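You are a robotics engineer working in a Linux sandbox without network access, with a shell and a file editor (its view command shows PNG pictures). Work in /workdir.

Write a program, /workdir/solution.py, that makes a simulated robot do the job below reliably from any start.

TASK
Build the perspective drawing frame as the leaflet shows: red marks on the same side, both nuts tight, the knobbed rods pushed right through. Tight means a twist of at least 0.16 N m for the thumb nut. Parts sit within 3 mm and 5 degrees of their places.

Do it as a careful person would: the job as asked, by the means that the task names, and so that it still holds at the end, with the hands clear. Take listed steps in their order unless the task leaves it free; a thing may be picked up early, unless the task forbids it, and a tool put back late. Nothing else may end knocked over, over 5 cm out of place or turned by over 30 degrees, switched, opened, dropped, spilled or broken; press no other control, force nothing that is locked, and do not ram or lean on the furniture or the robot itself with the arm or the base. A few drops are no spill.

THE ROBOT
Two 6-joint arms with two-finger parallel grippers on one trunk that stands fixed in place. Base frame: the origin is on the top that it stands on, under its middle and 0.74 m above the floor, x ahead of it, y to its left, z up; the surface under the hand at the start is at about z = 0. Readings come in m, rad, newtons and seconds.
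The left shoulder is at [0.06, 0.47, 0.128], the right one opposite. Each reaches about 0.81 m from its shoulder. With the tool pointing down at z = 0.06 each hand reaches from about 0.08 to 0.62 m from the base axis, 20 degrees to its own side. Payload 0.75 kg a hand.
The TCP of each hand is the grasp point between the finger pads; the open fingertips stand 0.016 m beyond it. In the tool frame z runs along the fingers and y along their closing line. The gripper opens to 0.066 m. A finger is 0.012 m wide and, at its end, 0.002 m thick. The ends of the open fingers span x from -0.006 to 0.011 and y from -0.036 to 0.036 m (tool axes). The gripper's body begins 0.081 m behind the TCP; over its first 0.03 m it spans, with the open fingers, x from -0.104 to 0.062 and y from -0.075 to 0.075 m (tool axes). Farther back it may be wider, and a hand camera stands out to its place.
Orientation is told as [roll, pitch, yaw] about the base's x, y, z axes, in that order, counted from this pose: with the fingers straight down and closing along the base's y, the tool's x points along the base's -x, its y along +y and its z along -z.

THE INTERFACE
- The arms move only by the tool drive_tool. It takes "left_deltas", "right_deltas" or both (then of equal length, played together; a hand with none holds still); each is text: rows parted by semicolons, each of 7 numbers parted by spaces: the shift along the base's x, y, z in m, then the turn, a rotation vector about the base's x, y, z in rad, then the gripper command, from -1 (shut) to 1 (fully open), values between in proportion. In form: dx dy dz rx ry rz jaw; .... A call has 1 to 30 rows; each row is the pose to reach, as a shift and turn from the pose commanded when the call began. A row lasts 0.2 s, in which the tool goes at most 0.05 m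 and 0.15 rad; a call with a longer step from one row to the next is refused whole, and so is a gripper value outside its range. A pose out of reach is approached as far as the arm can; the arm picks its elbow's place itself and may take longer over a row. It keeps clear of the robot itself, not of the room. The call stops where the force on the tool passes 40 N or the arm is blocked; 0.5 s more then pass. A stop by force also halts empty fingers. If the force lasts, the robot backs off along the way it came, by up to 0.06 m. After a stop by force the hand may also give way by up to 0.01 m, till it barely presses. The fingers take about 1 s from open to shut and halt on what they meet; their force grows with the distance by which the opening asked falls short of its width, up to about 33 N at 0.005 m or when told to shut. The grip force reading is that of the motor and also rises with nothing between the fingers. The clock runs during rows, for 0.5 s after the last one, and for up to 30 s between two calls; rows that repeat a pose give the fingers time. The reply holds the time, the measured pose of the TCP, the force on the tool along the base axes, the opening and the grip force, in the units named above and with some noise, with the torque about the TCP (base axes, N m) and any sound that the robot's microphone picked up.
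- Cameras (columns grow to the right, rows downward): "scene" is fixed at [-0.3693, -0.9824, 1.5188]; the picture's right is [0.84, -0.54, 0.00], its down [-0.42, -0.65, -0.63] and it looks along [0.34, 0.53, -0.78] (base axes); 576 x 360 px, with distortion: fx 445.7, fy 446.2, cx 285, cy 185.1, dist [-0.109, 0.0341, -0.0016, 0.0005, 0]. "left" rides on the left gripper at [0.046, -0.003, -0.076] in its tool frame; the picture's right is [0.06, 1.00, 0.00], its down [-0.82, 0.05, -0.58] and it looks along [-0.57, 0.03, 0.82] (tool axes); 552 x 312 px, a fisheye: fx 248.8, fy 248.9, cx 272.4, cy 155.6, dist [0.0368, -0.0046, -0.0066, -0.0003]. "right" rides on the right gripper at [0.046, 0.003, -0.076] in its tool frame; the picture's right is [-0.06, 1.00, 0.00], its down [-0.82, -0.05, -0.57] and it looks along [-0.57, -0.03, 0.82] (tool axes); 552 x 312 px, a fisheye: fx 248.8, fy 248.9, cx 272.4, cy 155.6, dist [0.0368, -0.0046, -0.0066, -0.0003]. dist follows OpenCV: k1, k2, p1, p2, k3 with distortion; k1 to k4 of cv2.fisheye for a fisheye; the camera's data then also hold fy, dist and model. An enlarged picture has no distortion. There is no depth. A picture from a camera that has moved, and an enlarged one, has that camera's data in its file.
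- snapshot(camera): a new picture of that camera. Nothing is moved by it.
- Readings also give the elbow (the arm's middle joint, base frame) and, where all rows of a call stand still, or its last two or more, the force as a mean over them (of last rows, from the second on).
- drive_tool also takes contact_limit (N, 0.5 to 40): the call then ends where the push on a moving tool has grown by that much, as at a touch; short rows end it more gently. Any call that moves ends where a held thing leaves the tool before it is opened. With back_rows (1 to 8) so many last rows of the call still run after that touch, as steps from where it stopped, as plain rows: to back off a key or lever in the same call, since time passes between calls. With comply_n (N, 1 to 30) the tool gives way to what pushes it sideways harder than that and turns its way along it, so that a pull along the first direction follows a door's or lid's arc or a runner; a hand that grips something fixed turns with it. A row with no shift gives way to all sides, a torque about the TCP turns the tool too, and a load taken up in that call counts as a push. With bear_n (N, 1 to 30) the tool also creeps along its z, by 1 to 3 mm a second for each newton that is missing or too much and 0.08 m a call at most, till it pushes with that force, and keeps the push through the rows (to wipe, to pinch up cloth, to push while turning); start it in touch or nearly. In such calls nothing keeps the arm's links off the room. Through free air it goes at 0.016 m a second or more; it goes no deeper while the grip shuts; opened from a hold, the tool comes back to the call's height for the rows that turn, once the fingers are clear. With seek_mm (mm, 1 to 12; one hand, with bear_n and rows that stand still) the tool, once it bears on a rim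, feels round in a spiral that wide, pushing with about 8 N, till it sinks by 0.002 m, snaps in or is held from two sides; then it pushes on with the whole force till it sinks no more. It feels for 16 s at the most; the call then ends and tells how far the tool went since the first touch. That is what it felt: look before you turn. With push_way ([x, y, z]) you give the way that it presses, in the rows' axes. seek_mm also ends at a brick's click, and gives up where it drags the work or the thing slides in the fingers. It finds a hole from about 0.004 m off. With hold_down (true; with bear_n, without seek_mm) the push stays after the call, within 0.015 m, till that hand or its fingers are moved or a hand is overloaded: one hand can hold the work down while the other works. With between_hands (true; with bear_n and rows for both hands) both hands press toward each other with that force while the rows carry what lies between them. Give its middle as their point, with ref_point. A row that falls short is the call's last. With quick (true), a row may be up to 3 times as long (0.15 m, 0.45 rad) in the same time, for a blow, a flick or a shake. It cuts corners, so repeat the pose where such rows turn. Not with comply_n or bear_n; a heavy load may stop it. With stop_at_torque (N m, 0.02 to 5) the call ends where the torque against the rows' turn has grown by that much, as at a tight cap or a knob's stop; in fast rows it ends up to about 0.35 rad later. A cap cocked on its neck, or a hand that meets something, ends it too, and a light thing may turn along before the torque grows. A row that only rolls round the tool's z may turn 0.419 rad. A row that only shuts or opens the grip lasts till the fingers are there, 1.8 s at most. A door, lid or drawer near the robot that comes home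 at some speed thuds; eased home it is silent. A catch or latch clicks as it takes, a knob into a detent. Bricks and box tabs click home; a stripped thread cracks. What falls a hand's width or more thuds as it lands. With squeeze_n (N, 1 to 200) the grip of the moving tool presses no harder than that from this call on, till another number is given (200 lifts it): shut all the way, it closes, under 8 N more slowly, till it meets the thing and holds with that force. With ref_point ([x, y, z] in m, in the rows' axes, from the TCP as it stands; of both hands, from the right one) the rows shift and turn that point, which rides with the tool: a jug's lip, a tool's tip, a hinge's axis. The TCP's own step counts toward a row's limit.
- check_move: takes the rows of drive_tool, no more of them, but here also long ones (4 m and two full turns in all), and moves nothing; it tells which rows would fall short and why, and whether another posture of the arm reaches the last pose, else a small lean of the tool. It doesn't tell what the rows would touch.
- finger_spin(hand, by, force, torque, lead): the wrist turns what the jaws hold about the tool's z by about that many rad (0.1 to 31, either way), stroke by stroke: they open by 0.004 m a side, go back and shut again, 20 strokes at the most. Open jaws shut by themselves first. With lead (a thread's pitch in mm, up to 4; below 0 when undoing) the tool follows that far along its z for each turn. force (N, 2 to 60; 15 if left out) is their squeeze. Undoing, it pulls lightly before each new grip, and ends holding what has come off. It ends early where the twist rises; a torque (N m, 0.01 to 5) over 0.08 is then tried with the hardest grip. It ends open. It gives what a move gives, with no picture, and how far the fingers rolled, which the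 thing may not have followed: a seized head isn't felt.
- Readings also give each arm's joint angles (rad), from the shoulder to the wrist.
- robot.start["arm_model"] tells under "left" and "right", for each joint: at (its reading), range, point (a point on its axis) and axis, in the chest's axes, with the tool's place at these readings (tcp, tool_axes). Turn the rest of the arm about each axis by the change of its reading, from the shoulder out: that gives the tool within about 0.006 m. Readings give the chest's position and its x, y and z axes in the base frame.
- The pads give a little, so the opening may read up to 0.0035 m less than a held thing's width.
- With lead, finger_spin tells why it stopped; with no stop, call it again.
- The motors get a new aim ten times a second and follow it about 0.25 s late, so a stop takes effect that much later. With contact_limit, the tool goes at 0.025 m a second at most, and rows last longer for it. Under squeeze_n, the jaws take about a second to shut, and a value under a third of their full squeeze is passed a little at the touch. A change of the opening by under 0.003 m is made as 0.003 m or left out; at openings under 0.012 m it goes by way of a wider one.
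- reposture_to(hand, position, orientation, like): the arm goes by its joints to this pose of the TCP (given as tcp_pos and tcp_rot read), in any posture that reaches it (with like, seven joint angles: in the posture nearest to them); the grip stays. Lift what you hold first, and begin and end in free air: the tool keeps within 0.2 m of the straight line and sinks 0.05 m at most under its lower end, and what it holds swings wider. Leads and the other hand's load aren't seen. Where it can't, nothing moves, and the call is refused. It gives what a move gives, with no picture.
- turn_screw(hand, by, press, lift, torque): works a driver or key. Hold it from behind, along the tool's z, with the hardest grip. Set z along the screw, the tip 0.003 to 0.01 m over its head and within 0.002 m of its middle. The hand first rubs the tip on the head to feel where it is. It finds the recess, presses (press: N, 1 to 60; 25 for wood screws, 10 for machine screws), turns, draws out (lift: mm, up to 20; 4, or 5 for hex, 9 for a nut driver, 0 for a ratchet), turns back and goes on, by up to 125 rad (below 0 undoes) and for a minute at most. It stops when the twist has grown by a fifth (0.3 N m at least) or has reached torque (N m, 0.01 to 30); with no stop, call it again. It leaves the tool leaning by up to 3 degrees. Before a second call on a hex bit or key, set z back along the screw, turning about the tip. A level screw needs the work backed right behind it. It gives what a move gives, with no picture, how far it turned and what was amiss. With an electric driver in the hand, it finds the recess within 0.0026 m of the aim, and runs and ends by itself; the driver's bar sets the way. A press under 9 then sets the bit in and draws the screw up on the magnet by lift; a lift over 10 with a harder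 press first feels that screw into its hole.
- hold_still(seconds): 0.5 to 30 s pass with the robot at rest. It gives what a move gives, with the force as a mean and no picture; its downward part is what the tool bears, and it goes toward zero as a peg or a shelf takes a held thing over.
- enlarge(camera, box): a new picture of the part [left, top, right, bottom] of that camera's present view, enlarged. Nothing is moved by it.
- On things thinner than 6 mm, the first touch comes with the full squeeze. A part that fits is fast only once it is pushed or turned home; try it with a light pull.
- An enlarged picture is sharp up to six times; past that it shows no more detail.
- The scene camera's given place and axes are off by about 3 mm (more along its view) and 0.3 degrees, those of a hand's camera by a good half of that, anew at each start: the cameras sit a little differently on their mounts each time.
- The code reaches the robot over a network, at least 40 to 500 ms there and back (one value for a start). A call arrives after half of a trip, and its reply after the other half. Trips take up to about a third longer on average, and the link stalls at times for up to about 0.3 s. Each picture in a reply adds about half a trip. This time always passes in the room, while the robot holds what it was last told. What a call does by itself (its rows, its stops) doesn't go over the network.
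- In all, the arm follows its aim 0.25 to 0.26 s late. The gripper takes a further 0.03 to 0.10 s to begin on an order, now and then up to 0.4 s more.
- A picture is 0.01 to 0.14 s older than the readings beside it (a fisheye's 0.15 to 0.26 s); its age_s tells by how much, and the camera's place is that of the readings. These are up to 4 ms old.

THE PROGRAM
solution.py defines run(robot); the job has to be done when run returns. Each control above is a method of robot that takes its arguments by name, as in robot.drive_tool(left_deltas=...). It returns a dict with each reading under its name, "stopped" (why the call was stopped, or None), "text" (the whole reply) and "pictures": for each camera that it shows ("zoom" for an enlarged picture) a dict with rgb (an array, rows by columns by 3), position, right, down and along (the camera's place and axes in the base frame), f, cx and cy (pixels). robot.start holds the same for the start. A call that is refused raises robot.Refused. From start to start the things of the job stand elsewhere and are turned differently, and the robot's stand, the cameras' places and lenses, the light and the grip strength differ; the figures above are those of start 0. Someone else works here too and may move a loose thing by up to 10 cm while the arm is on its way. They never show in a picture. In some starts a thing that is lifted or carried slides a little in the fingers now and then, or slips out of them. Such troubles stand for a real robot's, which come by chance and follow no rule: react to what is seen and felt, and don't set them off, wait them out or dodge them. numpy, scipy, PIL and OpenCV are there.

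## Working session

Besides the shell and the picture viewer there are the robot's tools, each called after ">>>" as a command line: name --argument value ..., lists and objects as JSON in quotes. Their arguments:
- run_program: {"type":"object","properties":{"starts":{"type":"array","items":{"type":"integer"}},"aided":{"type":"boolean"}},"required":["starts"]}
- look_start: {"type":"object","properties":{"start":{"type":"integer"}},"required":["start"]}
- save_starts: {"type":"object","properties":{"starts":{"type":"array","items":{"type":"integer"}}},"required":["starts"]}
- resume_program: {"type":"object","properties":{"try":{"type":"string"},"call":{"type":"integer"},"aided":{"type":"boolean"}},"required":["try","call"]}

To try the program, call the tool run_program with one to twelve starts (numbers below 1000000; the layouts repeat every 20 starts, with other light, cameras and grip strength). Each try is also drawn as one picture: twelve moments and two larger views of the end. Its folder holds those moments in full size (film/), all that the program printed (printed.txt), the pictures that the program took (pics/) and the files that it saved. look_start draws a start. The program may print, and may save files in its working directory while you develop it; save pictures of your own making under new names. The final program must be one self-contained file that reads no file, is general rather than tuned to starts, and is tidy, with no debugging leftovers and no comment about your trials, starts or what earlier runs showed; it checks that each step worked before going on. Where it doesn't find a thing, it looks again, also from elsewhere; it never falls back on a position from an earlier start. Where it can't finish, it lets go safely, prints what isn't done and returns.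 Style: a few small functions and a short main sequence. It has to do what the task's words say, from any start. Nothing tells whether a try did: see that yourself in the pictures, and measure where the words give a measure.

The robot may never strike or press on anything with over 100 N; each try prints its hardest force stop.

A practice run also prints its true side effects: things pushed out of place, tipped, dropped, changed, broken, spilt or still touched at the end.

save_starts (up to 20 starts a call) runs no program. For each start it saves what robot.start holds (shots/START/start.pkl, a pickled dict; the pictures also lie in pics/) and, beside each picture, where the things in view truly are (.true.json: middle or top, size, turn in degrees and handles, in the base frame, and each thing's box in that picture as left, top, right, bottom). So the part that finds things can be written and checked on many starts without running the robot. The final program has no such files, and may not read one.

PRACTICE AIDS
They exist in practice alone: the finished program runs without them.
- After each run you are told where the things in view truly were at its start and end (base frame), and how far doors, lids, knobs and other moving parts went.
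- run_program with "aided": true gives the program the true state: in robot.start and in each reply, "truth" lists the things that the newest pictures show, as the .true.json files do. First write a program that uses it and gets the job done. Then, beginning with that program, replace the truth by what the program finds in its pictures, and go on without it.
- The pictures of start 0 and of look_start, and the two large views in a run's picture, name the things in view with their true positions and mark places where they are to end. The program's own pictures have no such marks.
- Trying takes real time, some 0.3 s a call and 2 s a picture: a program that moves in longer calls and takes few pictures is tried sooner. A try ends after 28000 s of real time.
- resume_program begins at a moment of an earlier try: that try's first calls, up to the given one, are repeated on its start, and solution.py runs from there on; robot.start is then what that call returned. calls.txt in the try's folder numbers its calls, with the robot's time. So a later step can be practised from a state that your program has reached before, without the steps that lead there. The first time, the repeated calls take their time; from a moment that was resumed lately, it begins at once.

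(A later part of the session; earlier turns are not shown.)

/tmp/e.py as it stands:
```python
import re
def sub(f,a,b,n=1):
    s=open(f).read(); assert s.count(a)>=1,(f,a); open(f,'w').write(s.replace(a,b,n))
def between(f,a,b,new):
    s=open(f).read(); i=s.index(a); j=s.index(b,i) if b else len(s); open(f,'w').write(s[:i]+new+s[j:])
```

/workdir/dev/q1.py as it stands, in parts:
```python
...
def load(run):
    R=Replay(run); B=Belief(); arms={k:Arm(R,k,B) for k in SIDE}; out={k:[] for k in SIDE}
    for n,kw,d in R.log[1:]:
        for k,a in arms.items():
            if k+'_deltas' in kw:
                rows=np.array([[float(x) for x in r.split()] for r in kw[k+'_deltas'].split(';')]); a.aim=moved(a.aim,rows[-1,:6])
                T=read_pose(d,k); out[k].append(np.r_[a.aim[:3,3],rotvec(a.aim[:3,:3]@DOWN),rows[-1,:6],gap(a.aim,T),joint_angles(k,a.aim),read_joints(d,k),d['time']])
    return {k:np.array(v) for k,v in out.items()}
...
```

```bash
cd /workdir; cat src/j_board.py dev/trace.py dev/log.py dev/mk.sh
```

```text
# ---------------------------------------------------------------- pushing the board within reach

WORK_POSE, WORK_LEEWAY = np.array([0.22, 0.025, -90 * DEG]), np.array([0.025, 0.035, 13 * DEG])
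FRAME = Shape().block((-110, 50, 37), (110, 86, 190))
SIDE_SPOTS = [turn(Z * way * DEG) @ at(-depth, share * (half - 18), 0)
              for way, depth, half in ((0, 120, 100), (90, 100, 120), (180, 120, 100), (270, 100, 120))
              for share in (-1, -0.5, 0, 0.5, 1)]
PUSHERS = [turn(X * lean * DEG) @ turn(-Y * tilt * DEG) @ spins(2)[edge] @ pose(DOWN) @ shift(-FINGERTIP[edge])
           for edge, tilt, leans in ((0, 15, [0]), (1, 8, [0]), (1, 0, [-20, 20]), (0, -4, [-15, 15]), (1, -10, [-20, 0, 20]))
           for lean in leans]
BOARD_FRICTION, FRICTION_RADIUS, STAND_OFF, MOST_LAG = 18.0, 0.115, 0.014, 0.055
STROKE_STEP, STROKE_STEPS = 0.012, 7
MAP_CELL, MAP_CORNER, MAP_SIZE, MAP_LAYER = 0.003, np.array([-0.3, -0.75]), (500, 400), 0.015
Stroke = collections.namedtuple("Stroke", "side spot pusher track")


def lever(spot):
    """The lever about the board's middle of a push square to its side."""
    return np.cross(spot[:3, 3], spot[:3, 0])[2]


def slide(states, spot):
    """The track (step, state) along which a push takes the board from each of its states (x, y, yaw)."""
    rate, track = lever(spot) / FRICTION_RADIUS ** 2, [states]
    for _ in range(STROKE_STEPS):
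        way = track[-1][:, 2] + yaw_of(spot) + rate * STROKE_STEP / 2
        track.append(track[-1] + STROKE_STEP * np.column_stack([np.cos(way), np.sin(way), np.full_like(way, rate)]))
    return np.array(track)


def sliding_force(boards, spot):
    return (boards @ spot)[..., :3, 0] * BOARD_FRICTION / math.hypot(1, lever(spot) / FRICTION_RADIUS)


def pushing_hand(spot, pusher, off=0.0):
    """The hand in the board's axes, with its fingertips half way down the side and this far off it."""
    return spot @ shift((-off, 0, 25 * MM if spot[1, 3] > 45 * MM else 13 * MM)) @ pusher


def distance_maps(bodies):
    """For a stack of heights: how far each cell of the table is from what stands higher; below zero inside it."""
    free = np.ones((20, *MAP_SIZE), np.uint8)
    for corners in merged(bodies).corners:
        points = np.linspace(corners[:, None], corners[None], 20).reshape(-1, 3)
        cells = np.round((points[:, :2] - MAP_CORNER) / MAP_CELL).astype(np.int32)
        for k, layer in enumerate(free[:int(points[:, 2].max() / MAP_LAYER) + 2]):
            cv2.fillConvexPoly(layer, cv2.convexHull(cells[points[:, 2] >= (k - 1) * MAP_LAYER]), 0)
    return np.array([cv2.distanceTransform(f, cv2.DIST_L2, 5) - cv2.distanceTransform(1 - f, cv2.DIST_L2, 5) for f in free]) * MAP_CELL


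def underside(points, cell):
    """The lowest of the points in each cell of a grid."""
    points = points[np.argsort(points[:, 2])]
    return points[np.unique(np.round(points[:, :2] / cell), axis=0, return_index=True)[1]]


def placed(states, points):
    c, s = np.cos(states[..., 2:]), np.sin(states[..., 2:])
    return states[..., :1] + c * points[:, 0] - s * points[:, 1], states[..., 1:2] + s * points[:, 0] + c * points[:, 1]


def map_clearance(maps, states, points):
    """How far points that ride with the board are from things."""
    column, row = ((v - corner) / MAP_CELL + 0.5 for v, corner in zip(placed(states, points), MAP_CORNER))
    cell = (np.clip(v, 0, size - 1).astype(int) for v, size in zip((points[:, 2] / MAP_LAYER, row, column), maps.shape))
    return maps[tuple(cell)].min(-1)


def misfit(states, stock):
    """A cost for working with the board here: off the work pose, or with the frame close to parts still to be fetched."""
    off = states - WORK_POSE
    off[..., 2] = wrap(off[..., 2])
    x, y = placed(states, np.array([(-0.091, 0.065)]))
    near = np.hypot(x - stock[:, 0], y - stock[:, 1]).min(-1)
    return ((off / WORK_LEEWAY) ** 2).sum(-1) + (np.maximum(0.115 - near, 0) / 0.012) ** 2


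def board_poses(states):
    T = np.zeros((*states.shape[:-1], 4, 4)) + np.eye(4)
    T[..., 0, 0] = T[..., 1, 1] = np.cos(states[..., 2])
    T[..., 1, 0], T[..., 0, 1], T[..., :2, 3] = np.sin(states[..., 2]), -np.sin(states[..., 2]), states[..., :2]
    return T


def steps_within_reach(maps, stroke):
    """For each track of a stroke, for how many steps the hand can push along it."""
    side, spot, pusher, track = stroke
    boards, clear = board_poses(track), pushing_hand(spot, pusher, STAND_OFF)
    hands = boards @ pushing_hand(spot, pusher)
    q, arms = joint_angles(side, hands), (hands[..., :3, 3] - shoulder(side)) * (1, 1, 0)
    lag = np.linalg.norm(arms, axis=-1) * np.cross(arms, sliding_force(boards, spot))[..., 2] / STIFFNESS[0]
    good = within_limits(q, 0.15) & (np.abs(q - q[0]).max(-1) < 2) & (np.abs(lag) < MOST_LAG)
    good = np.logical_and.accumulate(good)
    good[good] = within_limits(joint_angles(side, shift(Z * BACK) @ boards[good] @ clear), 0.1)
    if good.any():
        good[good] = map_clearance(maps, track[good], underside(apply(clear, hand_shape(0).skin), 0.018)) > 0.012
    return np.logical_and.accumulate(good).sum(0) - 1


def strokes_at(maps, states, spot):
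    """The longest strokes that can be made at a spot of the side from each of the states, without hitting anything."""
    track = slide(states, spot)
    room = map_clearance(maps, track, underside(KINDS["board"].shape.skin, 0.015) * (1, 1, 0))
    steps = np.arange(len(track))[:, None]
    free = np.logical_and.accumulate(room >= np.minimum(0.012 + 0.0015 * steps, room[0] + 0.0005 * steps)).sum(0) - 1
    longest, strokes = np.zeros(len(states), int), {}
    for pusher, side in itertools.product(PUSHERS, SIDE):
        todo = np.flatnonzero(longest < np.minimum(free, 5))
        reached = np.minimum(steps_within_reach(maps, Stroke(side, spot, pusher, track[:, todo])), free[todo])
        for index, count in zip(todo, reached):
            if count > longest[index]:
                longest[index], strokes[index] = count, Stroke(side, spot, pusher, track[:count + 1, index])
    return strokes.items()


def plan_strokes(board, bodies):
    """The cost and the strokes of a good way to push the board to the work pose, past the bodies."""
    maps, stock = distance_maps(bodies), np.array([body.world[:3, 3] for body in bodies if body.parent])
    first = np.array([*board.T[:2, 3], yaw_of(board.T)])
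    best, beam, met = (misfit(first, stock) - 0.5, []), [(first, [])], set()
    for count in range(1, 12):
        if best[0] < 0.5 * count or not beam:
            break
        states = np.array([state for state, _ in beam])
        plans = [(value, end, beam[index][1], stroke) for spot in SIDE_SPOTS for index, stroke in strokes_at(maps, states, spot)
                 for end, value in enumerate(misfit(stroke.track[1:], stock), 1)]
        beam = []
        for value, end, before, stroke in sorted(plans, key=lambda plan: plan[0]):
            cell = tuple(np.round(stroke.track[end] / (0.014, 0.014, 0.1)))
            if cell not in met and len(beam) < 200:
                met.add(cell)
                beam.append((stroke.track[end], before + [stroke._replace(track=stroke.track[:end + 1])]))
                best = min(best, (value + 0.5 * count, beam[-1][1]), key=lambda plan: plan[0])
    return best


def push_board(world, board, stroke):
    """Make one stroke with the shut fingers against the board's side, and see where the board has gone."""
    arm, spot = world.arms[list(SIDE).index(stroke.side)], stroke.spot
    hand, clear = pushing_hand(spot, stroke.pusher), pushing_hand(spot, stroke.pusher, STAND_OFF)
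    world.park(world.other(arm))
    arm.jaw = 0
    world.travel(arm, shift(Z * BACK) @ board.T @ clear)
    world.confirm(arm, board, apply(board.T, spot[:3, 3]), 0.7)
    arm.settle(board.T @ clear, Z * 0.012)
    arm.glide(board.T @ hand, 0.005)
    boards = board.T @ inv(flat(*stroke.track[0])) @ board_poses(stroke.track)
    boards = [boards[0]] * 6 + [moved(A, gap(A, B) * k / 5) for A, B in zip(boards, boards[1:]) for k in range(1, 6)]
    arm.follow([arm.joints_for(T @ hand) for T in boards],
               [np.r_[sliding_force(T, spot) * min(k / 6, 1), 0, 0, 0] for k, T in enumerate(boards, 1)])
    board.T = min(boards, key=lambda T: norm(gap(T @ hand, arm.hand.T)[:2]))
    world.belief.loosen(board, ON_TOP * 2)
    arm.relax()
    arm.glide(shift(-STAND_OFF * (board.T @ spot)[:3, 0]) @ arm.hand.T)
    arm.rise(arm.hand.T[2, 3] + BACK)
    world.confirm(arm, board, apply(board.T, spot[:3, 3]), 0.7)


def move_board(world):
    """Make a stroke toward the work pose, or set aside a small part that is in the way; tells whether there was a need."""
    board = world.named("board")[0]
    loose = [thing for thing in world.things if thing.kind.holds and thing.parent is None]
    cost, strokes = plan_strokes(board, world.obstacles(board))
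    if cost > 3:
        easy, unhindered = plan_strokes(board, [body for body in world.obstacles(board) if body not in loose])
        swept = [Body("board", board.shape, flat(*state)) for stroke in unhindered for state in stroke.track[1:]]
        if easy < cost - 3 and any(set_aside(world, part, swept + [Body("frame", FRAME, parent=swept[-1])]) for part in loose):
            return True
    if strokes:
        push_board(world, board, strokes[0])
    return bool(strokes) or any(set_aside(world, part, [Body("frame", FRAME, parent=board)]) for part in loose)

# ---- development tracing
import traceback, os
TR=open('trace.txt','w'); ST=dict(n=0,L=None,view=None,drawn=[],t0=time.process_time())
def note(*a):
    print(f"[{len(ST['L'].log)-1} {ST['L'].last['time']:.0f}s]",*a,file=TR,flush=True)
def f1(v,k=1e3): return '('+' '.join(f'{x*k:.1f}' for x in v)+')'
def d6(d): return f1(d[:3])+f1(d[3:],1/DEG)
def overlay():
    v=ST['view']
    if v is None: return
    im=np.ascontiguousarray((255*(v.rgb[...,::-1]/255)**0.75).astype(np.uint8))
    for px,good in ST['drawn']:
        for p,g in zip(px,good): cv2.circle(im,(int(round(p[0])),int(round(p[1]))),0 if g else 1,(0,255,0) if g else (0,0,255),-1)
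    cv2.putText(im,str(v.call),(4,18),0,0.6,(0,255,255),2); cv2.imwrite(f'o{v.call:04d}.jpg',im,[1,88]); ST['view']=None; ST['drawn']=[]
_pic=Arm.picture
def pic_(self,point,half):
    overlay(); v=_pic(self,point,half); v.call=len(ST['L'].log)-1; ST['view']=v; return v
Arm.picture=pic_
_bfit=Belief.fit
def bfit_(self,view,body,others,least):
    before=inv(view.camera.world)@body.world; f=_bfit(self,view,body,others,least)
    c=body.shape.skin.mean(0); d=np.r_[view.camera.world[:3,:3]@(apply(f.result,c)-apply(before,c)),view.camera.world[:3,:3]@gap(before,f.result)[3:]]
    if f.seen>0 or view is ST['view']: note(f'   fit@{view.call} {body.name} {f.share:.2f}x{f.seen:.0f} moved {d6(d)}','' if f.share>=least else 'REJECTED')
    if view is ST['view']:
        b=Body('b',body.shape,view.camera.world@f.result); t=edge_points(view,b,[o for o in others if o is not body])
        if len(t):
            _,px,n,dk=image_edges(view,b,t); off,w=nearest_edges(edge_strength(view,px,n,dk,2),1.2); ST['drawn'].append((px,(w>0)&(np.abs(off)<1.5)))
    return f
Belief.fit=bfit_
_follow=Arm.follow
def follow_(self,joints,push=None,**o):
    r=_follow(self,joints,push,**o); T=arm_frames(self.side,joints[-1])[0]
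    note(f'   {self.side[0]} n{len(joints)} to {f1(T[:3,3])} miss {d6(gap(T,self.hand.T))} F{f1(self.force,1)} op {self.opening*1e3:.1f}','' if push is None else 'push',r or ''); return r
Arm.follow=follow_
def traced(owner,name,show=lambda *a,**k:'',after=lambda r,*a,**k:None):
    f=getattr(owner,name) if owner else globals()[name]
    def g(*a,**k):
        s=show(*a,**k)
        if s is not None: note(name,s)
        try: r=f(*a,**k)
        except Trouble as e: note('TROUBLE in',name,e); raise
        s=after(r,*a,**k)
        if s is not None: note(name,'->',s)
        return r
    setattr(owner,name,g) if owner else globals().__setitem__(name,g)
def where(t): return f'{t.name} {f1(t.middle)} yaw {yaw_of(t.world)/DEG:.1f} z {f1(t.world[:3,2],1)}'
def tilt_(h): return round(math.copysign(angle(h.pose[:3,2],-Z),-h.pose[2,0])/DEG)
traced(None,'fetch',lambda w,p,c:f'{where(p)} by {c.arm.side} tilt {tilt_(c.hold)} w {c.hold.width*1e3:.0f} cost {c.cost:.1f} cpu {time.process_time()-ST["t0"]:.0f}',lambda r,w,p,c:f'opening {c.arm.opening*1e3:.1f}')
traced(None,'put_down',lambda w,a,g:f1(g[:3,3]))
traced(None,'push_board',lambda w,b,s:f'{s.side} {f1(s.track[0][:2])} {s.track[0][2]/DEG:.0f} to {f1(s.track[-1][:2])} {s.track[-1][2]/DEG:.0f} at {f1(s.hand[:3,3])} heading {s.heading/DEG%360:.0f} cpu {time.process_time()-ST["t0"]:.0f}',lambda r,w,b,s:f'{f1(b.T[:2,3])} {yaw_of(b.T)/DEG:.0f}')
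traced(None,'install',lambda w,n,*a,**k:dump(w) or '===== '+n,lambda r,*a,**k:'done')
traced(Search,'finds',lambda *a,**k:None,lambda r,s,*a,**k:where(s.thing) if r else f'{s.thing.name} NOT FOUND')
traced(None,'recover',lambda w,keep:f'keep={keep}')
traced(None,'bring_board',lambda w:dump(w) or '=====')
traced(None,'true_up',lambda w:dump(w) or '=====')
traced(None,'push_home',lambda w,p,*a:p.name)
traced(Search,'stays',lambda *a:None,lambda r,s:None if r else s.thing.name+' GONE')
traced(Fitting,'line_up',lambda f,*a:None,lambda r,f,*a:f1(f.off))
traced(Fitting,'enter',lambda f,*a:None,lambda r,f,m:f'{m*1e3:.0f} {r} {f1(f.off)}')
traced(Fitting,'wiggle',lambda f,*a:f'{a} at {f1(f.off)}')
traced(Fitting,'press_home',lambda f,*a:None,lambda r,f:f'{r} {f1(f.off)}')
_stt=swing_to_tip
def swing_to_tip(view,rod,pivot):
    a=rod.world; _stt(view,rod,pivot); note('   tip swung',f1(rod.world[:3,3]-a[:3,3]))
_thrust=Arm.thrust
def thrust_(self,T,back,end,*a):
    _thrust(self,T,back,end,*a)
    if self.held:
        p=self.held; tip=Z*p.shape.skin[:,2].min(); note('peck',p.name,f1(apply(inv(end@p.T)@p.world,tip)-tip))
Arm.thrust=thrust_
traced(Fitting,'look',lambda *a:None,lambda r,f,*a:f'{r} off {f1(f.off)}{f1(gap(np.eye(4),inv(f.goal)@f.part.world)[3:],1/DEG)}')
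import io, base64, zlib, sys
class _P(pickle.Pickler):
    def persistent_id(s,o):
        if o is ST['L']: return ('robot',)
        if isinstance(o,type) and o.__name__ in globals() and globals()[o.__name__] is o: return ('class',o.__name__)
        if isinstance(o,Kind): return ('kind',next(n for n,k in KINDS.items() if k is o))
        if isinstance(o,Shape): return ('shape',next((n for n,k in KINDS.items() if k.shape is o),None))
        if isinstance(o,dict) and 'pictures' in o: return ('reply',)
class _U(pickle.Unpickler):
    def persistent_load(s,p):
        return {'robot':lambda:ST['L'],'class':lambda:globals()[p[1]],'kind':lambda:KINDS[p[1]],'shape':lambda:KINDS[p[1]].shape if p[1] else robot_shape(),'reply':lambda:ST['L'].start}[p[0]]()
def dump(w):
    if ST['L'].log[-1][0]!='drive_tool': w.arms[0].grip(w.arms[0].jaw)
    b=io.BytesIO(); _P(b).dump((w,LENS_DATA,ST['L'].base+len(ST['L'].log)-1)); open(f"state{ST['L'].base+len(ST['L'].log)-1:04d}.b64",'wb').write(base64.b64encode(zlib.compress(b.getvalue())))
STATE=None
def old_state(w):
    w.in_work=getattr(w,'in_work',None)
    for a in w.arms: a.sag_doubt=getattr(a,'sag_doubt',1.0)
    for step in itertools.islice(steps(w),sum(t.__dict__.get('built',0) for t in w.things)):
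        min((t for t in w.named(step[0]) if t.__dict__.get('built')),key=lambda t:norm(t.T[:3,3]-step[1].pose[:3,3])).seat=step[1]
def main(L): _run(L)
def resumed(w): build(w); persist(w,true_up); withdraw(w)
_run=run
def run(robot):
    global LENS_DATA
    L=ST['L']=Log(robot); L.base=0
    try:
        if STATE:
            w,LENS_DATA,L.base=_U(io.BytesIO(zlib.decompress(base64.b64decode(STATE[min(STATE,key=lambda t:abs(t-robot.start['time']))])))).load()
            L.start={**robot.start,'pictures':{k:{**v,'rgb':np.zeros((312,552,3))} for k,v in LENS_DATA.items()}}; [setattr(t,'seat',t.__dict__.get('seat')) for t in w.things]; old_state(w); w.now()
            try: resumed(w)
            except Trouble as t: print('Not done:',t)
        else:
            LENS_DATA={s:{k:v for k,v in robot.start['pictures'][s].items() if k!='rgb'} for s in SIDE}; main(L)
    except Exception: traceback.print_exc(); traceback.print_exc(file=TR)
    finally: overlay(); L.save(); note('cpu',time.process_time()-ST['t0']); TR.close()

import pickle, time
class Log:
    def __init__(s,robot):
        s.robot=robot; s.log=[]; s.start=s.last=robot.start; s.Refused=robot.Refused; s.add('start',{},robot.start)
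    def add(s,name,kw,r):
        d={k:v for k,v in r.items() if k!='pictures'}
        d['pictures']={c:{k:v for k,v in p.items() if k!='rgb'} for c,p in r.get('pictures',{}).items()}
        s.log.append((name,kw,d))
        if 'left_tcp_pos' in r: s.last=r
    def __getattr__(s,name):
        f=getattr(s.robot,name)
        def g(**kw):
            r=f(**kw); s.add(name,kw,r); return r
        return g
    def save(s): pickle.dump(s.log,open('log.pkl','wb'))
def text(rows): return "; ".join(" ".join(f"{v:.5f}" for v in r) for r in rows)
def tool(p,yaw=0,tilt=0): return pose(rot(Z*yaw)@rot(-Y*tilt)@DOWN,p)
np.set_printoptions(precision=1,suppress=True,linewidth=200)
BOARDS=[[0.271, -0.028], [0.309, 0.025], [0.334, -0.016], [0.384, 0.043], [0.226, 0.078], [0.342, 0.003], [0.361, -0.023], [0.247, 0.069], [0.371, -0.044], [0.308, 0.022], [0.252, 0.072], [0.238, 0.032], [0.331, -0.044], [0.27, 0.011], [0.189, 0.087], [0.205, 0.03], [0.171, 0.011], [0.357, -0.127], [0.287, 0.029], [0.384, -0.003]]
def layout(robot):
    b=[t['centre'][:2] for t in robot.start['truth'] if 'board' in t['name']][0]
    return int(np.argmin(np.linalg.norm(np.array(BOARDS)-b,axis=1)))
#!/bin/bash
cd /workdir; cat src/[a-y]_*.py dev/log.py "$@" > solution.py; python3 -m py_compile solution.py
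```

```bash
cd /workdir; pkill -f sb.py; cat /tmp/o1 /tmp/o2 | cut -c1-160 | tail -40; grep -l "left the tool" runs/*/calls.txt runs/*/trace.txt | head -20; for f in $(grep -l "left the tool" runs/*/trace.txt); do echo == $f; grep -B3 "left the tool" $f | grep -v "fit@" | cut -c1-170 | head -8; done; python3 - <<'E'
import pickle
s=pickle.load(open('/workdir/shots/0/start.pkl','rb'))
print([ (round(j['range'][0],2),round(j['range'][1],2)) for j in s['arm_model']['left']['joints']] if 'joints' in s['arm_model']['left'] else s['arm_model']['left'])
E
```

```text
262 calls 28 cpu 65 boa 3/0 | sta 1/-0 | res 4/0 | rai 2/1 | lea 3/-0 | nut 4 | nut 5 | pos 4/-1 z-1 
276 calls 28 cpu 62 boa 13/-1!! | sta 15/-1!! | res 7/-0 | rai 3/-0 | lea 14/-1 | nut 8 | nut 9!! | pos 14/-2 z-1!! 
241 calls 28 cpu 58 boa 6/-0 | sta 4/0 | res 7/0 | rai 6/0 | lea 3/-1 | nut 9 | nut 8 | pos 4/-0 z-1 
230 calls 26 cpu 47 boa 3/-0 | sta 5/-0 | res 7/-0 | rai 3/-1 | lea 7/-1 | nut 3 | nut 6 | pos 7/-1 z-1 
231 calls 27 cpu 49 boa 3/-0 | sta 4/0 | res 1/0 | rai 1/1 | lea 3/1 | nut 3 | nut 5 | pos 2/-1 z-1 
232 calls 26 cpu 49 boa 1/-1 | sta 2/-0 | res 2/0 | rai 2/0 | lea 2/0 | nut 4 | nut 4 | pos 2/0 z-1 
233 calls 27 cpu 48 boa 3/0 | sta 7/1 | res 4/1 | rai 2/-0 | lea 21/-1 | nut 15!! | nut 11!! | pos 10/2 z-0!! 
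runs/021_start11/trace.txt
runs/025_start208/trace.txt
runs/028_start240/trace.txt
runs/028_start243/trace.txt
runs/028_start245/trace.txt
runs/028_start246/trace.txt
runs/028_start247/trace.txt
runs/028_start248/trace.txt
runs/028_start249/trace.txt
== runs/021_start11/trace.txt
[76 576s]    r n8 to (272.3 -57.7 193.4) miss (0.4 0.6 0.7)(0.2 -0.2 -0.1) F(3.6 5.8 1.5) op 41.4  
[78 580s]    r n2 to (271.6 -57.4 193.0) miss (-0.1 0.1 1.2)(0.2 -0.2 0.1) F(1.6 3.4 3.5) op 21.8 push 
[78 580s] stroke 7 (-0.0 -0.2 -1.6) op 0.0218 7.7 tw -0.02976353879180743
[79 583s]    after (-5.8 12.6 3.3) op 0.0 tw -0.00024131440039372486 lag 0.007209293539951728 stopped in row 8 (right hand): the held thing left the tool; the commanded p
--
[179 798s]    l n9 to (284.0 123.7 190.2) miss (0.8 0.7 -0.9)(0.2 0.1 0.1) F(1.2 -0.6 2.0) op 42.1  
[181 801s]    l n2 to (283.8 124.5 185.8) miss (0.3 -0.1 0.4)(-0.1 -0.1 0.0) F(1.8 -1.3 6.3) op 23.4 push 
[181 801s] stroke 8 (0.2 -0.0 -5.6) op 0.0234 9.0 tw 0.009037175205245464
== runs/025_start208/trace.txt
[33 100s]    l n9 to (251.8 0.6 68.0) miss (0.4 -0.1 0.9)(0.0 -0.2 0.0) F(-1.1 0.2 0.9) op 65.9  
[35 104s]    l n13 to (251.8 0.1 43.0) miss (-0.1 -1.1 1.3)(0.2 -0.3 -0.1) F(1.2 0.5 3.5) op 65.9 push 
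[37 108s]    l n4 to (226.5 0.2 44.4) miss (-42.9 -8.4 -0.8)(-0.2 1.4 -3.6) F(0.4 -0.4 0.8) op 0.0 push stopped in row 5 (left hand): the held thing left the tool; the co
--
[72 210s]    l n9 to (250.0 3.0 68.0) miss (-0.2 -0.7 -0.4)(0.1 0.0 -0.0) F(0.1 -0.4 1.8) op 65.9  
[74 214s]    l n13 to (249.9 2.5 43.0) miss (-1.2 -1.1 1.3)(-0.2 -0.1 -0.1) F(-0.3 -0.8 4.8) op 65.7 push 
[76 219s]    l n4 to (231.5 21.8 44.5) miss (-24.5 0.1 -2.3)(0.9 1.1 -1.5) F(-0.2 -0.3 0.5) op 0.0 push stopped in row 5 (left hand): the held thing left the tool; the co
== runs/028_start240/trace.txt
[113 442s]    l n9 to (166.0 -142.2 68.8) miss (0.8 -0.9 1.2)(-0.3 0.0 -0.1) F(-1.1 6.5 0.2) op 27.1  
[115 446s]    l n15 to (170.3 -152.6 35.5) miss (1.5 0.3 0.1)(0.1 -0.0 0.3) F(-2.4 9.1 0.0) op 27.1  
[117 450s]    l n10 to (152.0 -34.0 35.8) miss (4.8 -4.4 8.5)(-0.1 -0.4 2.0) F(-0.8 1.3 1.3) op 0.0 push stopped in row 9 (left hand): the held thing left the tool; the c
== runs/028_start243/trace.txt
[74 259s]    l n9 to (379.1 134.5 68.8) miss (0.7 0.1 0.2)(-0.1 0.2 -0.1) F(0.5 -0.9 2.6) op 27.0  
[76 263s]    l n14 to (389.6 134.9 35.5) miss (0.8 0.0 -0.1)(0.0 -0.1 0.0) F(-0.1 -0.7 2.1) op 27.0  
[78 267s]    l n14 to (229.3 89.4 35.3) miss (32.4 15.1 7.2)(-1.2 0.2 -11.7) F(-0.1 1.0 -0.3) op 0.0 push stopped in row 11 (left hand): the held thing left the tool; the
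== runs/028_start245/trace.txt
[187 408s]    l n9 to (173.5 -9.2 68.8) miss (0.0 -0.3 -0.1)(-0.4 0.1 0.3) F(0.3 -0.4 1.1) op 26.6  
[189 412s]    l n14 to (175.8 -20.0 35.5) miss (0.4 -0.1 0.8)(-0.1 0.1 0.2) F(-0.8 5.7 1.4) op 26.6  
[191 415s]    l n6 to (136.5 27.3 36.2) miss (-26.1 10.4 -12.1)(3.5 1.1 -2.8) F(-0.1 0.3 -0.2) op 0.0 push stopped in row 7 (left hand): the held thing left the tool; the
--
[244 553s]    l n8 to (344.4 -61.3 80.8) miss (0.3 -1.3 0.8)(-0.4 -0.0 -0.1) F(-1.6 4.0 0.2) op 32.9  
[246 557s]    l n15 to (345.7 -72.2 47.5) miss (0.1 0.0 0.7)(0.3 -0.3 -0.1) F(-2.7 9.6 1.1) op 32.9  
[248 560s]    l n4 to (306.8 -70.4 48.3) miss (-46.0 -10.8 4.8)(0.6 2.1 -4.4) F(0.8 -0.9 0.9) op 0.0 push stopped in row 6 (left hand): the held thing left the tool; the 
== runs/028_start246/trace.txt
[54 210s]    l n8 to (426.2 -36.9 80.8) miss (-0.4 -0.9 0.4)(-0.1 -0.3 0.0) F(-6.7 8.4 -1.4) op 33.7  
[56 216s]    l n15 to (431.5 -46.1 47.5) miss (0.5 -0.1 0.8)(-0.5 -0.2 0.0) F(-6.1 8.4 -0.6) op 33.3  
[58 220s]    l n8 to (412.7 71.8 48.2) miss (-0.7 14.5 -6.3)(2.5 2.0 0.9) F(-0.5 1.3 0.1) op 0.0 push stopped in row 10 (left hand): the held thing left the tool; the com
--
[93 311s]    l n8 to (231.2 -31.7 68.8) miss (0.5 -0.2 0.6)(-0.0 0.2 -0.1) F(0.5 -1.8 1.6) op 27.1  
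[95 316s]    l n14 to (239.5 -38.9 35.5) miss (0.4 -0.1 0.2)(0.1 -0.3 0.3) F(-2.5 6.0 0.9) op 27.1  
[97 321s]    l n10 to (169.0 58.2 35.6) miss (-0.2 -5.7 7.8)(-0.0 0.1 1.1) F(0.7 -1.3 0.2) op 0.0 push stopped in row 10 (left hand): the held thing left the tool; the co
== runs/028_start247/trace.txt
[42 161s]    l n8 to (215.0 -14.5 68.8) miss (-1.0 0.6 2.6)(-0.2 -0.0 -0.2) F(0.0 -0.8 2.1) op 27.0  
[44 166s]    l n14 to (225.6 -17.1 35.5) miss (0.7 1.4 -0.1)(0.3 -0.2 0.1) F(-0.5 3.8 3.1) op 27.0  
[46 171s]    l n16 to (102.4 117.8 35.7) miss (37.5 -61.5 7.8)(-0.4 -0.3 15.4) F(-0.5 0.4 0.6) op 0.0 push stopped in row 11 (left hand): the held thing left the tool; th
--
[53 183s]    l n8 to (159.3 36.2 68.8) miss (-0.5 -1.1 0.5)(-0.3 0.2 0.1) F(0.0 -1.4 2.6) op 27.0  
[55 188s]    l n15 to (168.8 30.8 35.5) miss (-0.1 -0.2 0.5)(-0.2 0.1 -0.3) F(0.4 -1.2 1.8) op 27.0  
[57 192s]    l n8 to (116.4 107.1 36.0) miss (-0.0 -2.1 7.8)(-0.7 -0.4 0.4) F(-0.1 -1.6 1.2) op 0.0 push stopped in row 9 (left hand): the held thing left the tool; the c
== runs/028_start248/trace.txt
[170 698s]    l n8 to (182.3 -102.9 68.8) miss (0.3 0.3 -0.6)(0.2 0.1 -0.2) F(-0.2 7.9 -0.1) op 26.5  
[172 703s]    l n15 to (188.9 -111.2 35.5) miss (-0.4 -0.9 0.7)(-0.2 0.1 0.2) F(-3.5 11.1 1.8) op 26.5  
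[174 707s]    l n6 to (150.5 -50.1 35.9) miss (1.0 2.4 8.5)(-0.2 0.2 0.2) F(1.0 -3.4 0.2) op 0.0 push stopped in row 8 (left hand): the held thing left the tool; the comm
== runs/028_start249/trace.txt
[54 192s]    r n9 to (197.2 31.8 68.8) miss (0.6 -0.3 -0.7)(0.2 -0.1 0.0) F(-0.7 -3.1 0.1) op 26.9  
[56 198s]    r n15 to (199.1 42.4 35.5) miss (0.7 0.1 0.6)(-0.0 0.1 -0.1) F(-1.2 -5.9 0.2) op 26.9  
[58 202s]    r n8 to (137.0 10.2 35.9) miss (-40.5 -2.0 -1.1)(-1.5 1.3 4.3) F(1.1 3.1 0.4) op 0.0 push stopped in row 10 (right hand): the held thing left the tool; the c
--
[220 611s]    l n15 to (332.7 291.2 140.9) miss (0.2 -1.0 0.7)(-0.5 0.0 0.2) F(-0.2 -0.3 1.8) op 21.8  
[221 612s] fetch -> opening 3.8
[222 615s]    l n7 to (332.1 290.7 180.0) miss (-0.4 -0.7 -0.7)(0.0 0.4 0.1) F(0.5 -1.2 -2.0) op 3.8  
[223 622s]    l n28 to (302.3 59.0 202.6) miss (54.6 18.8 172.5)(-24.6 -26.9 -4.5) F(0.1 -0.3 1.7) op 0.0  stopped in row 22 (left hand): the held thing left the tool; th
{'at': [0.91455, 0.3365, 0.0, 1.14441, 0.00209, 1.6818, 0.90705], 'range': [[-3.05433, 3.05433], [-1.81514, 1.22173], [0.0, 0.0], [0.03491, 3.10669], [-3.05433, 3.05433], [-1.8326, 2.19911], [-3.05433, 3.05433]], 'point': [[0.06, 0.47, -0.048], [0.06, 0.47, 0.0], [0.06, 0.47, 0.0], [0.1547, 0.347, 0.2636], [0.2763, 0.1892, 0.2815], [0.337, 0.1103, 0.2905], [0.3355, 0.1119, 0.1858]], 'axis': [[0.0, 0.0, -1.0], [0.7923, 0.6101, 0.0], [0.0, 0.0, 0.0], [0.7923, 0.6101, 0.0], [-0.6076, 0.7891, -0.0898], [0.7924, 0.61, -0.0021], [0.0145, -0.0155, 0.9998]], 'slides': [False, False, False, False, False, False, False], 'tcp': [0.3342, 0.1133, 0.0908], 'tool_axes': [[-0.9999, 0.0069, 0.0138], [0.0071, 0.9999, 0.0154], [-0.0137, 0.0155, -0.9998]]}
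```

```bash
cd /workdir; ls runs | tr '\n' ' '; cat dev/sum.sh dev/tr.sh dev/ov.sh dev/rs.py dev/e.py; ls v | tr '\n' ' '
```

```text
002_start1 003_start13 004_start1 005_start1 006_start1 007_start1 008_start1 009_start1 010_start0 011_start100 011_start101 011_start102 011_start103 011_start104 011_start105 011_start106 011_start107 011_start108 011_start109 012_start5 013_start10 013_start11 013_start5 014_start10 014_start11 014_start5 015_start5 016_start5 017_start1 017_start10 017_start11 017_start2 017_start5 018_start11 018_start5 019_start5 020_start11 021_start11 022_start11 023_start11 024_start11 025_start200 025_start201 025_start202 025_start203 025_start204 025_start205 025_start206 025_start207 025_start208 025_start209 025_start210 025_start211 026_start220 026_start221 026_start222 026_start223 026_start224 026_start225 026_start226 026_start227 026_start228 026_start229 027_start230 027_start231 027_start232 027_start233 027_start234 027_start235 027_start236 027_start237 027_start238 027_start239 028_start240 028_start241 028_start242 028_start243 028_start244 028_start245 028_start246 028_start247 028_start248 028_start249 029_start262 029_start266 029_start273 029_start276 029_start279 030_start273 031_start266 032_start262 #!/bin/bash
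grep -v "fit@\|   [lr] n" /workdir/runs/$1*/trace.txt | cut -c1-${W:-260} | grep -v "look ->\|line_up\|tip swung\|install -> done\|fetch -> op" | awk '/ tw [0-9.-]* q6/{printf "%s%s ",$4,($7=="None"?"":$7); next}{print}'
#!/bin/bash
# tr.sh run from to [nofit]
awk -v a=$2 -v b=$3 '{n=substr($1,2)+0; if(n>=a&&n<=b)print}' /workdir/runs/$1*/trace.txt | cut -c1-${W:-190}
#!/bin/bash
# ov.sh run cols scale calls...  (nearest overlay at or after each call)
d=$(ls -d /workdir/runs/$1* | head -1); c=$2; s=$3; shift 3; F=()
for n in "$@"; do f=$(ls $d/o*.jpg | awk -F/ -v n=$n '{k=substr($NF,2,4)+0; if(k>=n){print; exit}}'); [ -n "$f" ] && F+=($f); done
python3 /workdir/dev/mont.py /workdir/v/a.png $c $s "${F[@]}"
"""rs.py run:state ... [scripts]: build a solution that resumes at those states"""
import sys,glob,subprocess,os
os.chdir('/workdir'); S={}
for a in sys.argv[1:]:
    if ':' in a:
        run,n=a.split(':'); d=glob.glob(f'runs/{run}*')[0]
        t=[float(l.split()[1]) for l in open(d+'/calls.txt') if l.split()[0]==n][0]; S[t]=open(f'{d}/state{int(n):04d}.b64').read(); print(os.path.basename(d),n,t)
open('/tmp/state.py','w').write(f'STATE={S!r}\n')
subprocess.run(['dev/mk.sh','dev/trace.py','/tmp/state.py']+[a for a in sys.argv[1:] if ':' not in a])
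import re
def _p(f): return f if '/' in f else f'/workdir/src/{f}.py'
def sub(f,a,b,n=1):
    f=_p(f); s=open(f).read(); assert s.count(a)>=1,(f,a); open(f,'w').write(s.replace(a,b,n))
def between(f,a,b,new):
    f=_p(f); s=open(f).read(); i=s.index(a); j=s.index(b,i) if b else len(s); open(f,'w').write(s[:i]+new+s[j:])
a.png a10.png a5.png b.png sheet.png 
```

```bash
cd /workdir; W=170 dev/tr.sh 028_start249 214 275 | grep -v "fit@" | head -50; grep -n "^22[1-4] " runs/028_start249/calls.txt | cut -c1-200; python3 - <<'E'
import pickle
L=pickle.load(open('/workdir/runs/028_start249/log.pkl','rb'))
for k in (221,222,223,224): print(L[k][2]['text'][:300].replace('\n',' | ')); print({a:b for a,b in L[k][2].items() if 'grasp' in a or 'open' in a or a in('sound','stopped')})
E
```

```text
[214 594s] install -> done
[215 596s] install ===== rod
[215 596s] fetch rod (337.5 292.7 85.0) yaw -107.1 z (-0.0 0.0 1.0) by left tilt 0 w 5 cost 0.0 cpu 116
[216 602s]    l n23 to (337.3 292.4 196.0) miss (6.3 -3.4 1.9)(-1.3 -0.3 -0.2) F(3.4 -2.3 1.4) op 21.8  
[218 606s]    l n9 to (330.7 289.9 175.9) miss (-0.2 -0.7 -0.3)(-0.8 0.3 0.4) F(0.5 0.2 1.0) op 21.8  
[220 611s]    l n15 to (332.7 291.2 140.9) miss (0.2 -1.0 0.7)(-0.5 0.0 0.2) F(-0.2 -0.3 1.8) op 21.8  
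[221 612s] fetch -> opening 3.8
[222 615s]    l n7 to (332.1 290.7 180.0) miss (-0.4 -0.7 -0.7)(0.0 0.4 0.1) F(0.5 -1.2 -2.0) op 3.8  
[223 622s]    l n28 to (302.3 59.0 202.6) miss (54.6 18.8 172.5)(-24.6 -26.9 -4.5) F(0.1 -0.3 1.7) op 0.0  stopped in row 22 (left hand): the held thing left the tool; th
[223 622s] TROUBLE in install the left arm was stopped: stopped in row 22 (left hand): the held thing left the tool; the commanded pose is now the measured one
[223 622s] recover keep=True
[224 623s]    l n2 to (356.9 77.8 375.1) miss (0.4 -0.3 -0.3)(-0.1 -0.1 -0.0) F(0.9 -1.0 0.1) op 0.0  
[225 625s]    r n2 to (200.2 -419.7 290.0) miss (-0.0 0.4 0.5)(-0.0 0.0 -0.1) F(-1.9 -1.6 -3.6) op 26.9  
[226 630s]    l n20 to (120.0 250.0 290.0) miss (8.3 6.0 -3.8)(-0.1 -1.4 0.0) F(1.8 -2.9 2.0) op 0.0  
[228 635s]    l n16 to (200.0 100.0 290.0) miss (-8.5 -0.8 -3.0)(0.9 0.0 -0.7) F(-1.0 3.9 -3.4) op 0.0  
[232 640s]    l n10 to (380.0 200.0 290.0) miss (2.4 -9.4 -2.2)(-0.5 0.0 0.2) F(2.9 -4.1 2.2) op 0.0  
[234 645s]    l n12 to (420.0 400.0 290.0) miss (5.3 -6.8 -1.0)(-0.1 -0.0 -0.2) F(4.5 -0.6 2.3) op 0.0  
[236 650s]    l n14 to (220.0 450.0 290.0) miss (2.1 0.4 -2.5)(0.0 -0.3 -0.1) F(1.5 -0.9 1.8) op 0.0  
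[238 653s]    l n6 to (200.0 420.0 290.0) miss (1.0 4.1 -1.6)(0.0 0.0 -0.1) F(1.7 -0.1 2.6) op 0.0  
[239 658s]    r n18 to (120.0 -250.0 290.0) miss (2.2 -0.4 -0.1)(-0.0 0.2 -0.3) F(-0.8 -2.5 -2.9) op 26.9  
[241 663s]    r n15 to (200.0 -100.0 290.0) miss (-3.7 1.3 -0.7)(-0.4 0.2 0.5) F(-1.8 -5.9 -3.2) op 26.9  
[245 668s]    r n10 to (380.0 -200.0 290.0) miss (0.3 1.8 0.6)(0.5 -0.2 -0.2) F(4.3 4.8 3.2) op 26.9  
[247 672s]    r n11 to (420.0 -400.0 290.0) miss (-0.3 2.2 0.5)(-0.3 0.2 0.1) F(4.8 0.9 2.1) op 26.9  
[249 677s]    r n14 to (220.0 -450.0 290.0) miss (1.1 0.0 -0.6)(0.1 -0.4 -0.1) F(2.4 0.8 3.3) op 26.9  
[250 677s] stays -> rod GONE
[250 677s]    found rod [(24, '(319.6 -608.7 27.5)'), (22, '(584.0 -607.2 27.5)'), (-5, '(362.2 15.2 2.5)'), (-6, '(354.2 12.9 2.5)'), (19, '(-69.1 175.4 27.5)'), (57, '(
[250 677s] finds -> rod (506.2 35.3 2.9) yaw -87.5 z (0.0 -1.0 0.0)
[251 702s] install ===== rod
[251 702s] TROUBLE in install no way is found to bring a rod to its seat
[251 702s] recover keep=False
[252 728s]    l n2 to (200.9 424.2 290.0) miss (0.1 -0.2 -0.7)(0.1 0.2 -0.1) F(-1.7 -1.4 -3.1) op 0.0  
[253 729s]    r n2 to (220.1 -450.5 290.0) miss (-1.2 -0.6 -1.3)(-0.0 0.2 -0.3) F(-3.1 -1.0 -2.9) op 26.9  
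[254 731s]    r n6 to (200.0 -420.0 290.0) miss (-0.8 -1.4 -1.2)(-0.1 0.2 -0.1) F(1.7 -0.2 2.4) op 26.9  
[255 736s]    l n19 to (120.0 250.0 290.0) miss (3.9 13.8 1.4)(-0.4 -0.0 0.2) F(-0.8 2.4 -3.6) op 0.0  
[257 742s]    l n16 to (200.0 100.0 290.0) miss (-6.9 1.6 3.5)(-0.1 -0.1 -0.0) F(-2.4 4.5 -3.2) op 0.0  
[261 747s]    l n10 to (380.0 200.0 290.0) miss (2.4 -7.5 1.8)(-0.7 -0.2 0.2) F(2.0 -3.6 2.0) op 0.0  
[263 751s]    l n12 to (420.0 400.0 290.0) miss (5.8 -7.5 2.1)(-0.1 -0.5 0.2) F(5.0 -1.9 1.8) op 0.0  
[265 756s]    l n14 to (220.0 450.0 290.0) miss (2.9 -0.2 -2.3)(-0.2 -0.9 -0.2) F(1.5 -1.2 2.1) op 0.0  
[267 759s]    l n6 to (200.0 420.0 290.0) miss (-0.3 5.8 -1.5)(0.2 -0.3 -0.1) F(2.0 1.4 2.3) op 0.0  
[268 764s]    r n18 to (120.0 -250.0 290.0) miss (-0.6 -1.2 0.3)(-0.1 -0.1 0.2) F(0.0 -2.8 -2.5) op 26.9  
[270 769s]    r n15 to (200.0 -100.0 290.0) miss (0.7 1.2 -1.3)(-0.3 0.2 -0.0) F(-2.1 -5.7 -4.2) op 26.9  
[274 774s]    r n10 to (380.0 -200.0 290.0) miss (0.2 1.2 0.6)(0.2 -0.2 -0.1) F(2.7 3.3 2.5) op 26.9  
221:221 612.4 s drive_tool
222:222 614.9 s drive_tool
223:223 621.6 s drive_tool
224:224 623.1 s drive_tool
time: 612.4 | left_tcp_pos: [0.326, 0.303, 0.1387] | left_tcp_rot: [0.054, -0.054, 0.93] | left_force: [-2.2, 1.0, 2.6] | left_mean force: [-1.71, 0.53, 1.63] | left_torque: [-0.03, -0.07, -0.02] | left_opening: 0.0038 | left_grasp_force: 22.3 | left_joint angles: [0.597, -0.066, 0.0, 1.955, -0.058, 1.307, 1.543] | l
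{'stopped': None, 'left_opening': 0.0038, 'left_grasp_force': 22.3, 'right_opening': 0.0269, 'right_grasp_force': 0.0}
time: 614.9 | left_tcp_pos: [0.3259, 0.3023, 0.1781] | left_tcp_rot: [0.061, -0.052, 0.933] | left_force: [0.5, -1.2, -2.0] | left_torque: [0.05, -0.02, 0.07] | left_opening: 0.0038 | left_grasp_force: 21.7 | left_joint angles: [0.597, -0.094, 0.0, 1.85, -0.054, 1.445, 1.541] | left_elbow: [0.086, 0.453, 0.432] | rig
{'stopped': None, 'left_opening': 0.0038, 'left_grasp_force': 21.7, 'right_opening': 0.0269, 'right_grasp_force': 0.0}
time: 621.6 | left_tcp_pos: [0.3581, 0.0885, 0.3661] | left_tcp_rot: [-0.564, 0.14, 1.073] | left_force: [0.1, -0.3, 1.7] | left_torque: [0.02, -0.07, -0.07] | left_opening: 0.0 | left_grasp_force: 17.1 | left_joint angles: [0.963, 0.141, 0.0, 1.031, -0.138, 1.407, 2.059] | left_elbow: [0.1182, 0.387, 0.417] | right_
{'stopped': 'stopped in row 22 (left hand): the held thing left the tool; the commanded pose is now the measured one', 'left_opening': 0.0, 'left_grasp_force': 17.1, 'right_opening': 0.0269, 'right_grasp_force': 0.0}
time: 623.1 | left_tcp_pos: [0.3585, 0.0883, 0.3658] | left_tcp_rot: [-0.566, 0.138, 1.073] | left_force: [0.9, -1.0, 0.1] | left_mean force: [0.6, -0.64, 0.3] | left_torque: [-0.05, 0.01, -0.04] | left_opening: 0.0 | left_grasp_force: 17.4 | left_joint angles: [0.963, 0.141, 0.0, 1.033, -0.138, 1.403, 2.059] | left_
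{'stopped': None, 'left_opening': 0.0, 'left_grasp_force': 17.4, 'right_opening': 0.0269, 'right_grasp_force': 0.0}
```

```bash
cd /workdir; W=170 dev/tr.sh 028_start246 305 345 | grep -v "fit@" | head -50; ls runs/028_start246/film | head -30
```

```text
[305 861s]    l n9 to (280.2 -23.2 161.0) miss (-1.0 3.1 -4.2)(0.6 0.2 0.2) F(3.6 -5.7 5.3) op 25.4  
[306 864s]    l n9 to (280.2 -23.2 161.0) miss (0.6 2.6 -4.4)(0.8 -0.0 -0.1) F(5.0 -6.3 5.4) op 25.4  
[306 864s] line_up -> (-4.3 0.8 23.6)
[307 864s] look -> True off (-7.7 0.6 23.8)(0.1 2.6 -0.1)
[308 869s]    l n14 to (280.3 -23.0 151.9) miss (0.4 -0.4 4.6)(-0.6 0.0 -0.2) F(4.9 -5.4 7.9) op 25.4 push 
[308 869s] peck upright (1.6 0.3 4.6)
[309 872s]    l n9 to (280.3 -23.0 160.9) miss (-0.4 0.1 -4.5)(0.3 0.4 -0.1) F(4.9 -7.7 3.5) op 25.4  
[309 872s] line_up -> (-0.8 -1.1 23.5)
[310 872s] look -> True off (-5.0 -0.8 23.7)(-0.2 2.5 -0.3)
[311 877s]    l n15 to (280.4 -22.8 151.8) miss (-1.4 -4.2 4.7)(-0.8 0.0 -0.6) F(2.3 -3.8 12.9) op 25.4 push 
[311 877s] peck upright (5.7 -1.7 4.7)
[312 880s]    l n9 to (280.4 -22.8 160.8) miss (-1.6 -1.4 -4.2)(0.5 0.4 -0.3) F(-0.2 0.7 5.0) op 25.4  
[313 883s]    l n9 to (280.4 -22.8 160.8) miss (-0.6 -1.3 -1.3)(0.2 0.0 -0.1) F(0.8 -1.1 1.5) op 25.4  
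[313 883s] line_up -> (0.9 -0.6 26.7)
[314 883s] look -> True off (-3.7 -0.6 26.8)(0.0 2.5 -0.1)
[315 888s]    l n15 to (279.8 -22.4 151.6) miss (0.1 -1.5 2.9)(-0.3 0.1 -0.0) F(2.0 0.0 6.9) op 25.4 push 
[315 888s] peck upright (2.1 -0.2 2.9)
[315 888s] enter -> 24 True (2.1 -0.8 21.9)
[316 890s]    l n6 to (280.4 -22.4 132.6) miss (0.3 -2.9 -0.2)(0.2 0.2 -0.3) F(0.4 -2.0 12.2) op 25.4 push 
[317 890s] look -> True off (0.0 -0.1 0.0)(-0.1 1.4 -0.4)
[317 890s] press_home -> True (0.0 -0.1 0.0)
[318 892s]    l n1 to (280.6 -25.5 132.6) miss (0.1 -0.2 0.1)(0.1 0.2 -0.1) F(-3.0 6.7 -2.9) op 25.4 push 
[320 896s]    l n8 to (280.9 -14.0 186.6) miss (-1.5 1.1 0.5)(0.2 0.3 -0.3) F(0.4 0.8 -3.5) op 43.6  
[321 896s] install -> done
[322 899s] install ===== upright
[322 899s] fetch upright (422.6 295.5 80.3) yaw -81.7 z (0.0 0.0 1.0) by left tilt 0 w 26 cost 0.0 cpu 182
[323 904s]    l n21 to (422.7 295.5 182.0) miss (23.8 -0.4 9.9)(0.2 -2.0 0.0) F(2.5 -1.2 14.3) op 43.6  
[325 909s]    l n11 to (423.6 295.0 162.0) miss (23.9 -8.9 30.8)(-2.3 -5.0 0.3) F(0.6 1.5 35.9) op 43.2  
[326 912s]    l n11 to (423.6 295.0 162.0) miss (22.6 -7.9 31.9)(-2.3 -5.5 0.6) F(2.5 -0.2 4.1) op 43.6  stopped in row 12 (left hand): the force on the tool passed its l
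[326 912s] TROUBLE in fetch the left arm was stopped: stopped in row 12 (left hand): the force on the tool passed its limit at 40 N (the readings are from after the stop)
[326 912s] TROUBLE in install the left arm was stopped: stopped in row 12 (left hand): the force on the tool passed its limit at 40 N (the readings are from after the sto
[326 912s] recover keep=True
[327 915s]    l n6 to (446.2 287.1 290.0) miss (-4.8 2.9 -4.7)(0.2 0.2 -0.4) F(-5.9 3.0 -3.6) op 43.6  
[328 916s]    r n2 to (212.6 -433.2 300.4) miss (6.4 -10.0 5.1)(0.0 -1.0 -0.2) F(-2.2 0.4 -3.3) op 26.4  
[329 918s]    r n5 to (200.0 -420.0 290.0) miss (8.6 -11.9 8.5)(0.5 -1.7 -0.4) F(1.6 -1.3 2.9) op 26.4  
[330 924s]    l n22 to (120.0 250.0 290.0) miss (-17.4 6.8 4.9)(0.5 2.8 -0.8) F(1.9 -2.4 2.5) op 43.6  
[332 929s]    l n15 to (200.0 100.0 290.0) miss (-12.6 2.2 -14.9)(-0.6 3.8 -0.9) F(-1.9 5.0 -2.0) op 43.6  
[336 934s]    l n9 to (380.0 200.0 290.0) miss (4.3 -0.1 -11.1)(-2.1 2.1 -0.4) F(-3.7 1.8 -2.9) op 43.6  
[338 938s]    l n11 to (420.0 400.0 290.0) miss (17.2 8.4 -6.9)(-0.9 1.9 0.1) F(2.7 -0.8 0.6) op 43.6  
[340 943s]    l n15 to (220.0 450.0 290.0) miss (16.4 19.7 7.7)(0.4 0.6 0.6) F(3.0 -1.6 2.1) op 43.6  
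[342 946s]    l n8 to (200.0 420.0 290.0) miss (9.6 14.6 8.7)(-0.7 -0.2 0.6) F(3.2 1.0 3.2) op 43.6  
[343 952s]    r n20 to (120.0 -250.0 290.0) miss (-0.9 -9.3 4.3)(0.5 -0.2 -0.5) F(-0.3 -3.0 -2.8) op 26.4  
[345 957s]    r n15 to (200.0 -100.0 290.0) miss (-9.3 1.4 -2.8)(1.0 -0.3 0.3) F(-1.9 -3.9 -3.1) op 26.4  
00_0s.png
01_42s.png
02_94s.png
03_177s.png
04_269s.png
05_379s.png
06_489s.png
07_686s.png
08_946s.png
09_1236s.png
10_1371s.png
11_1529s.png
```

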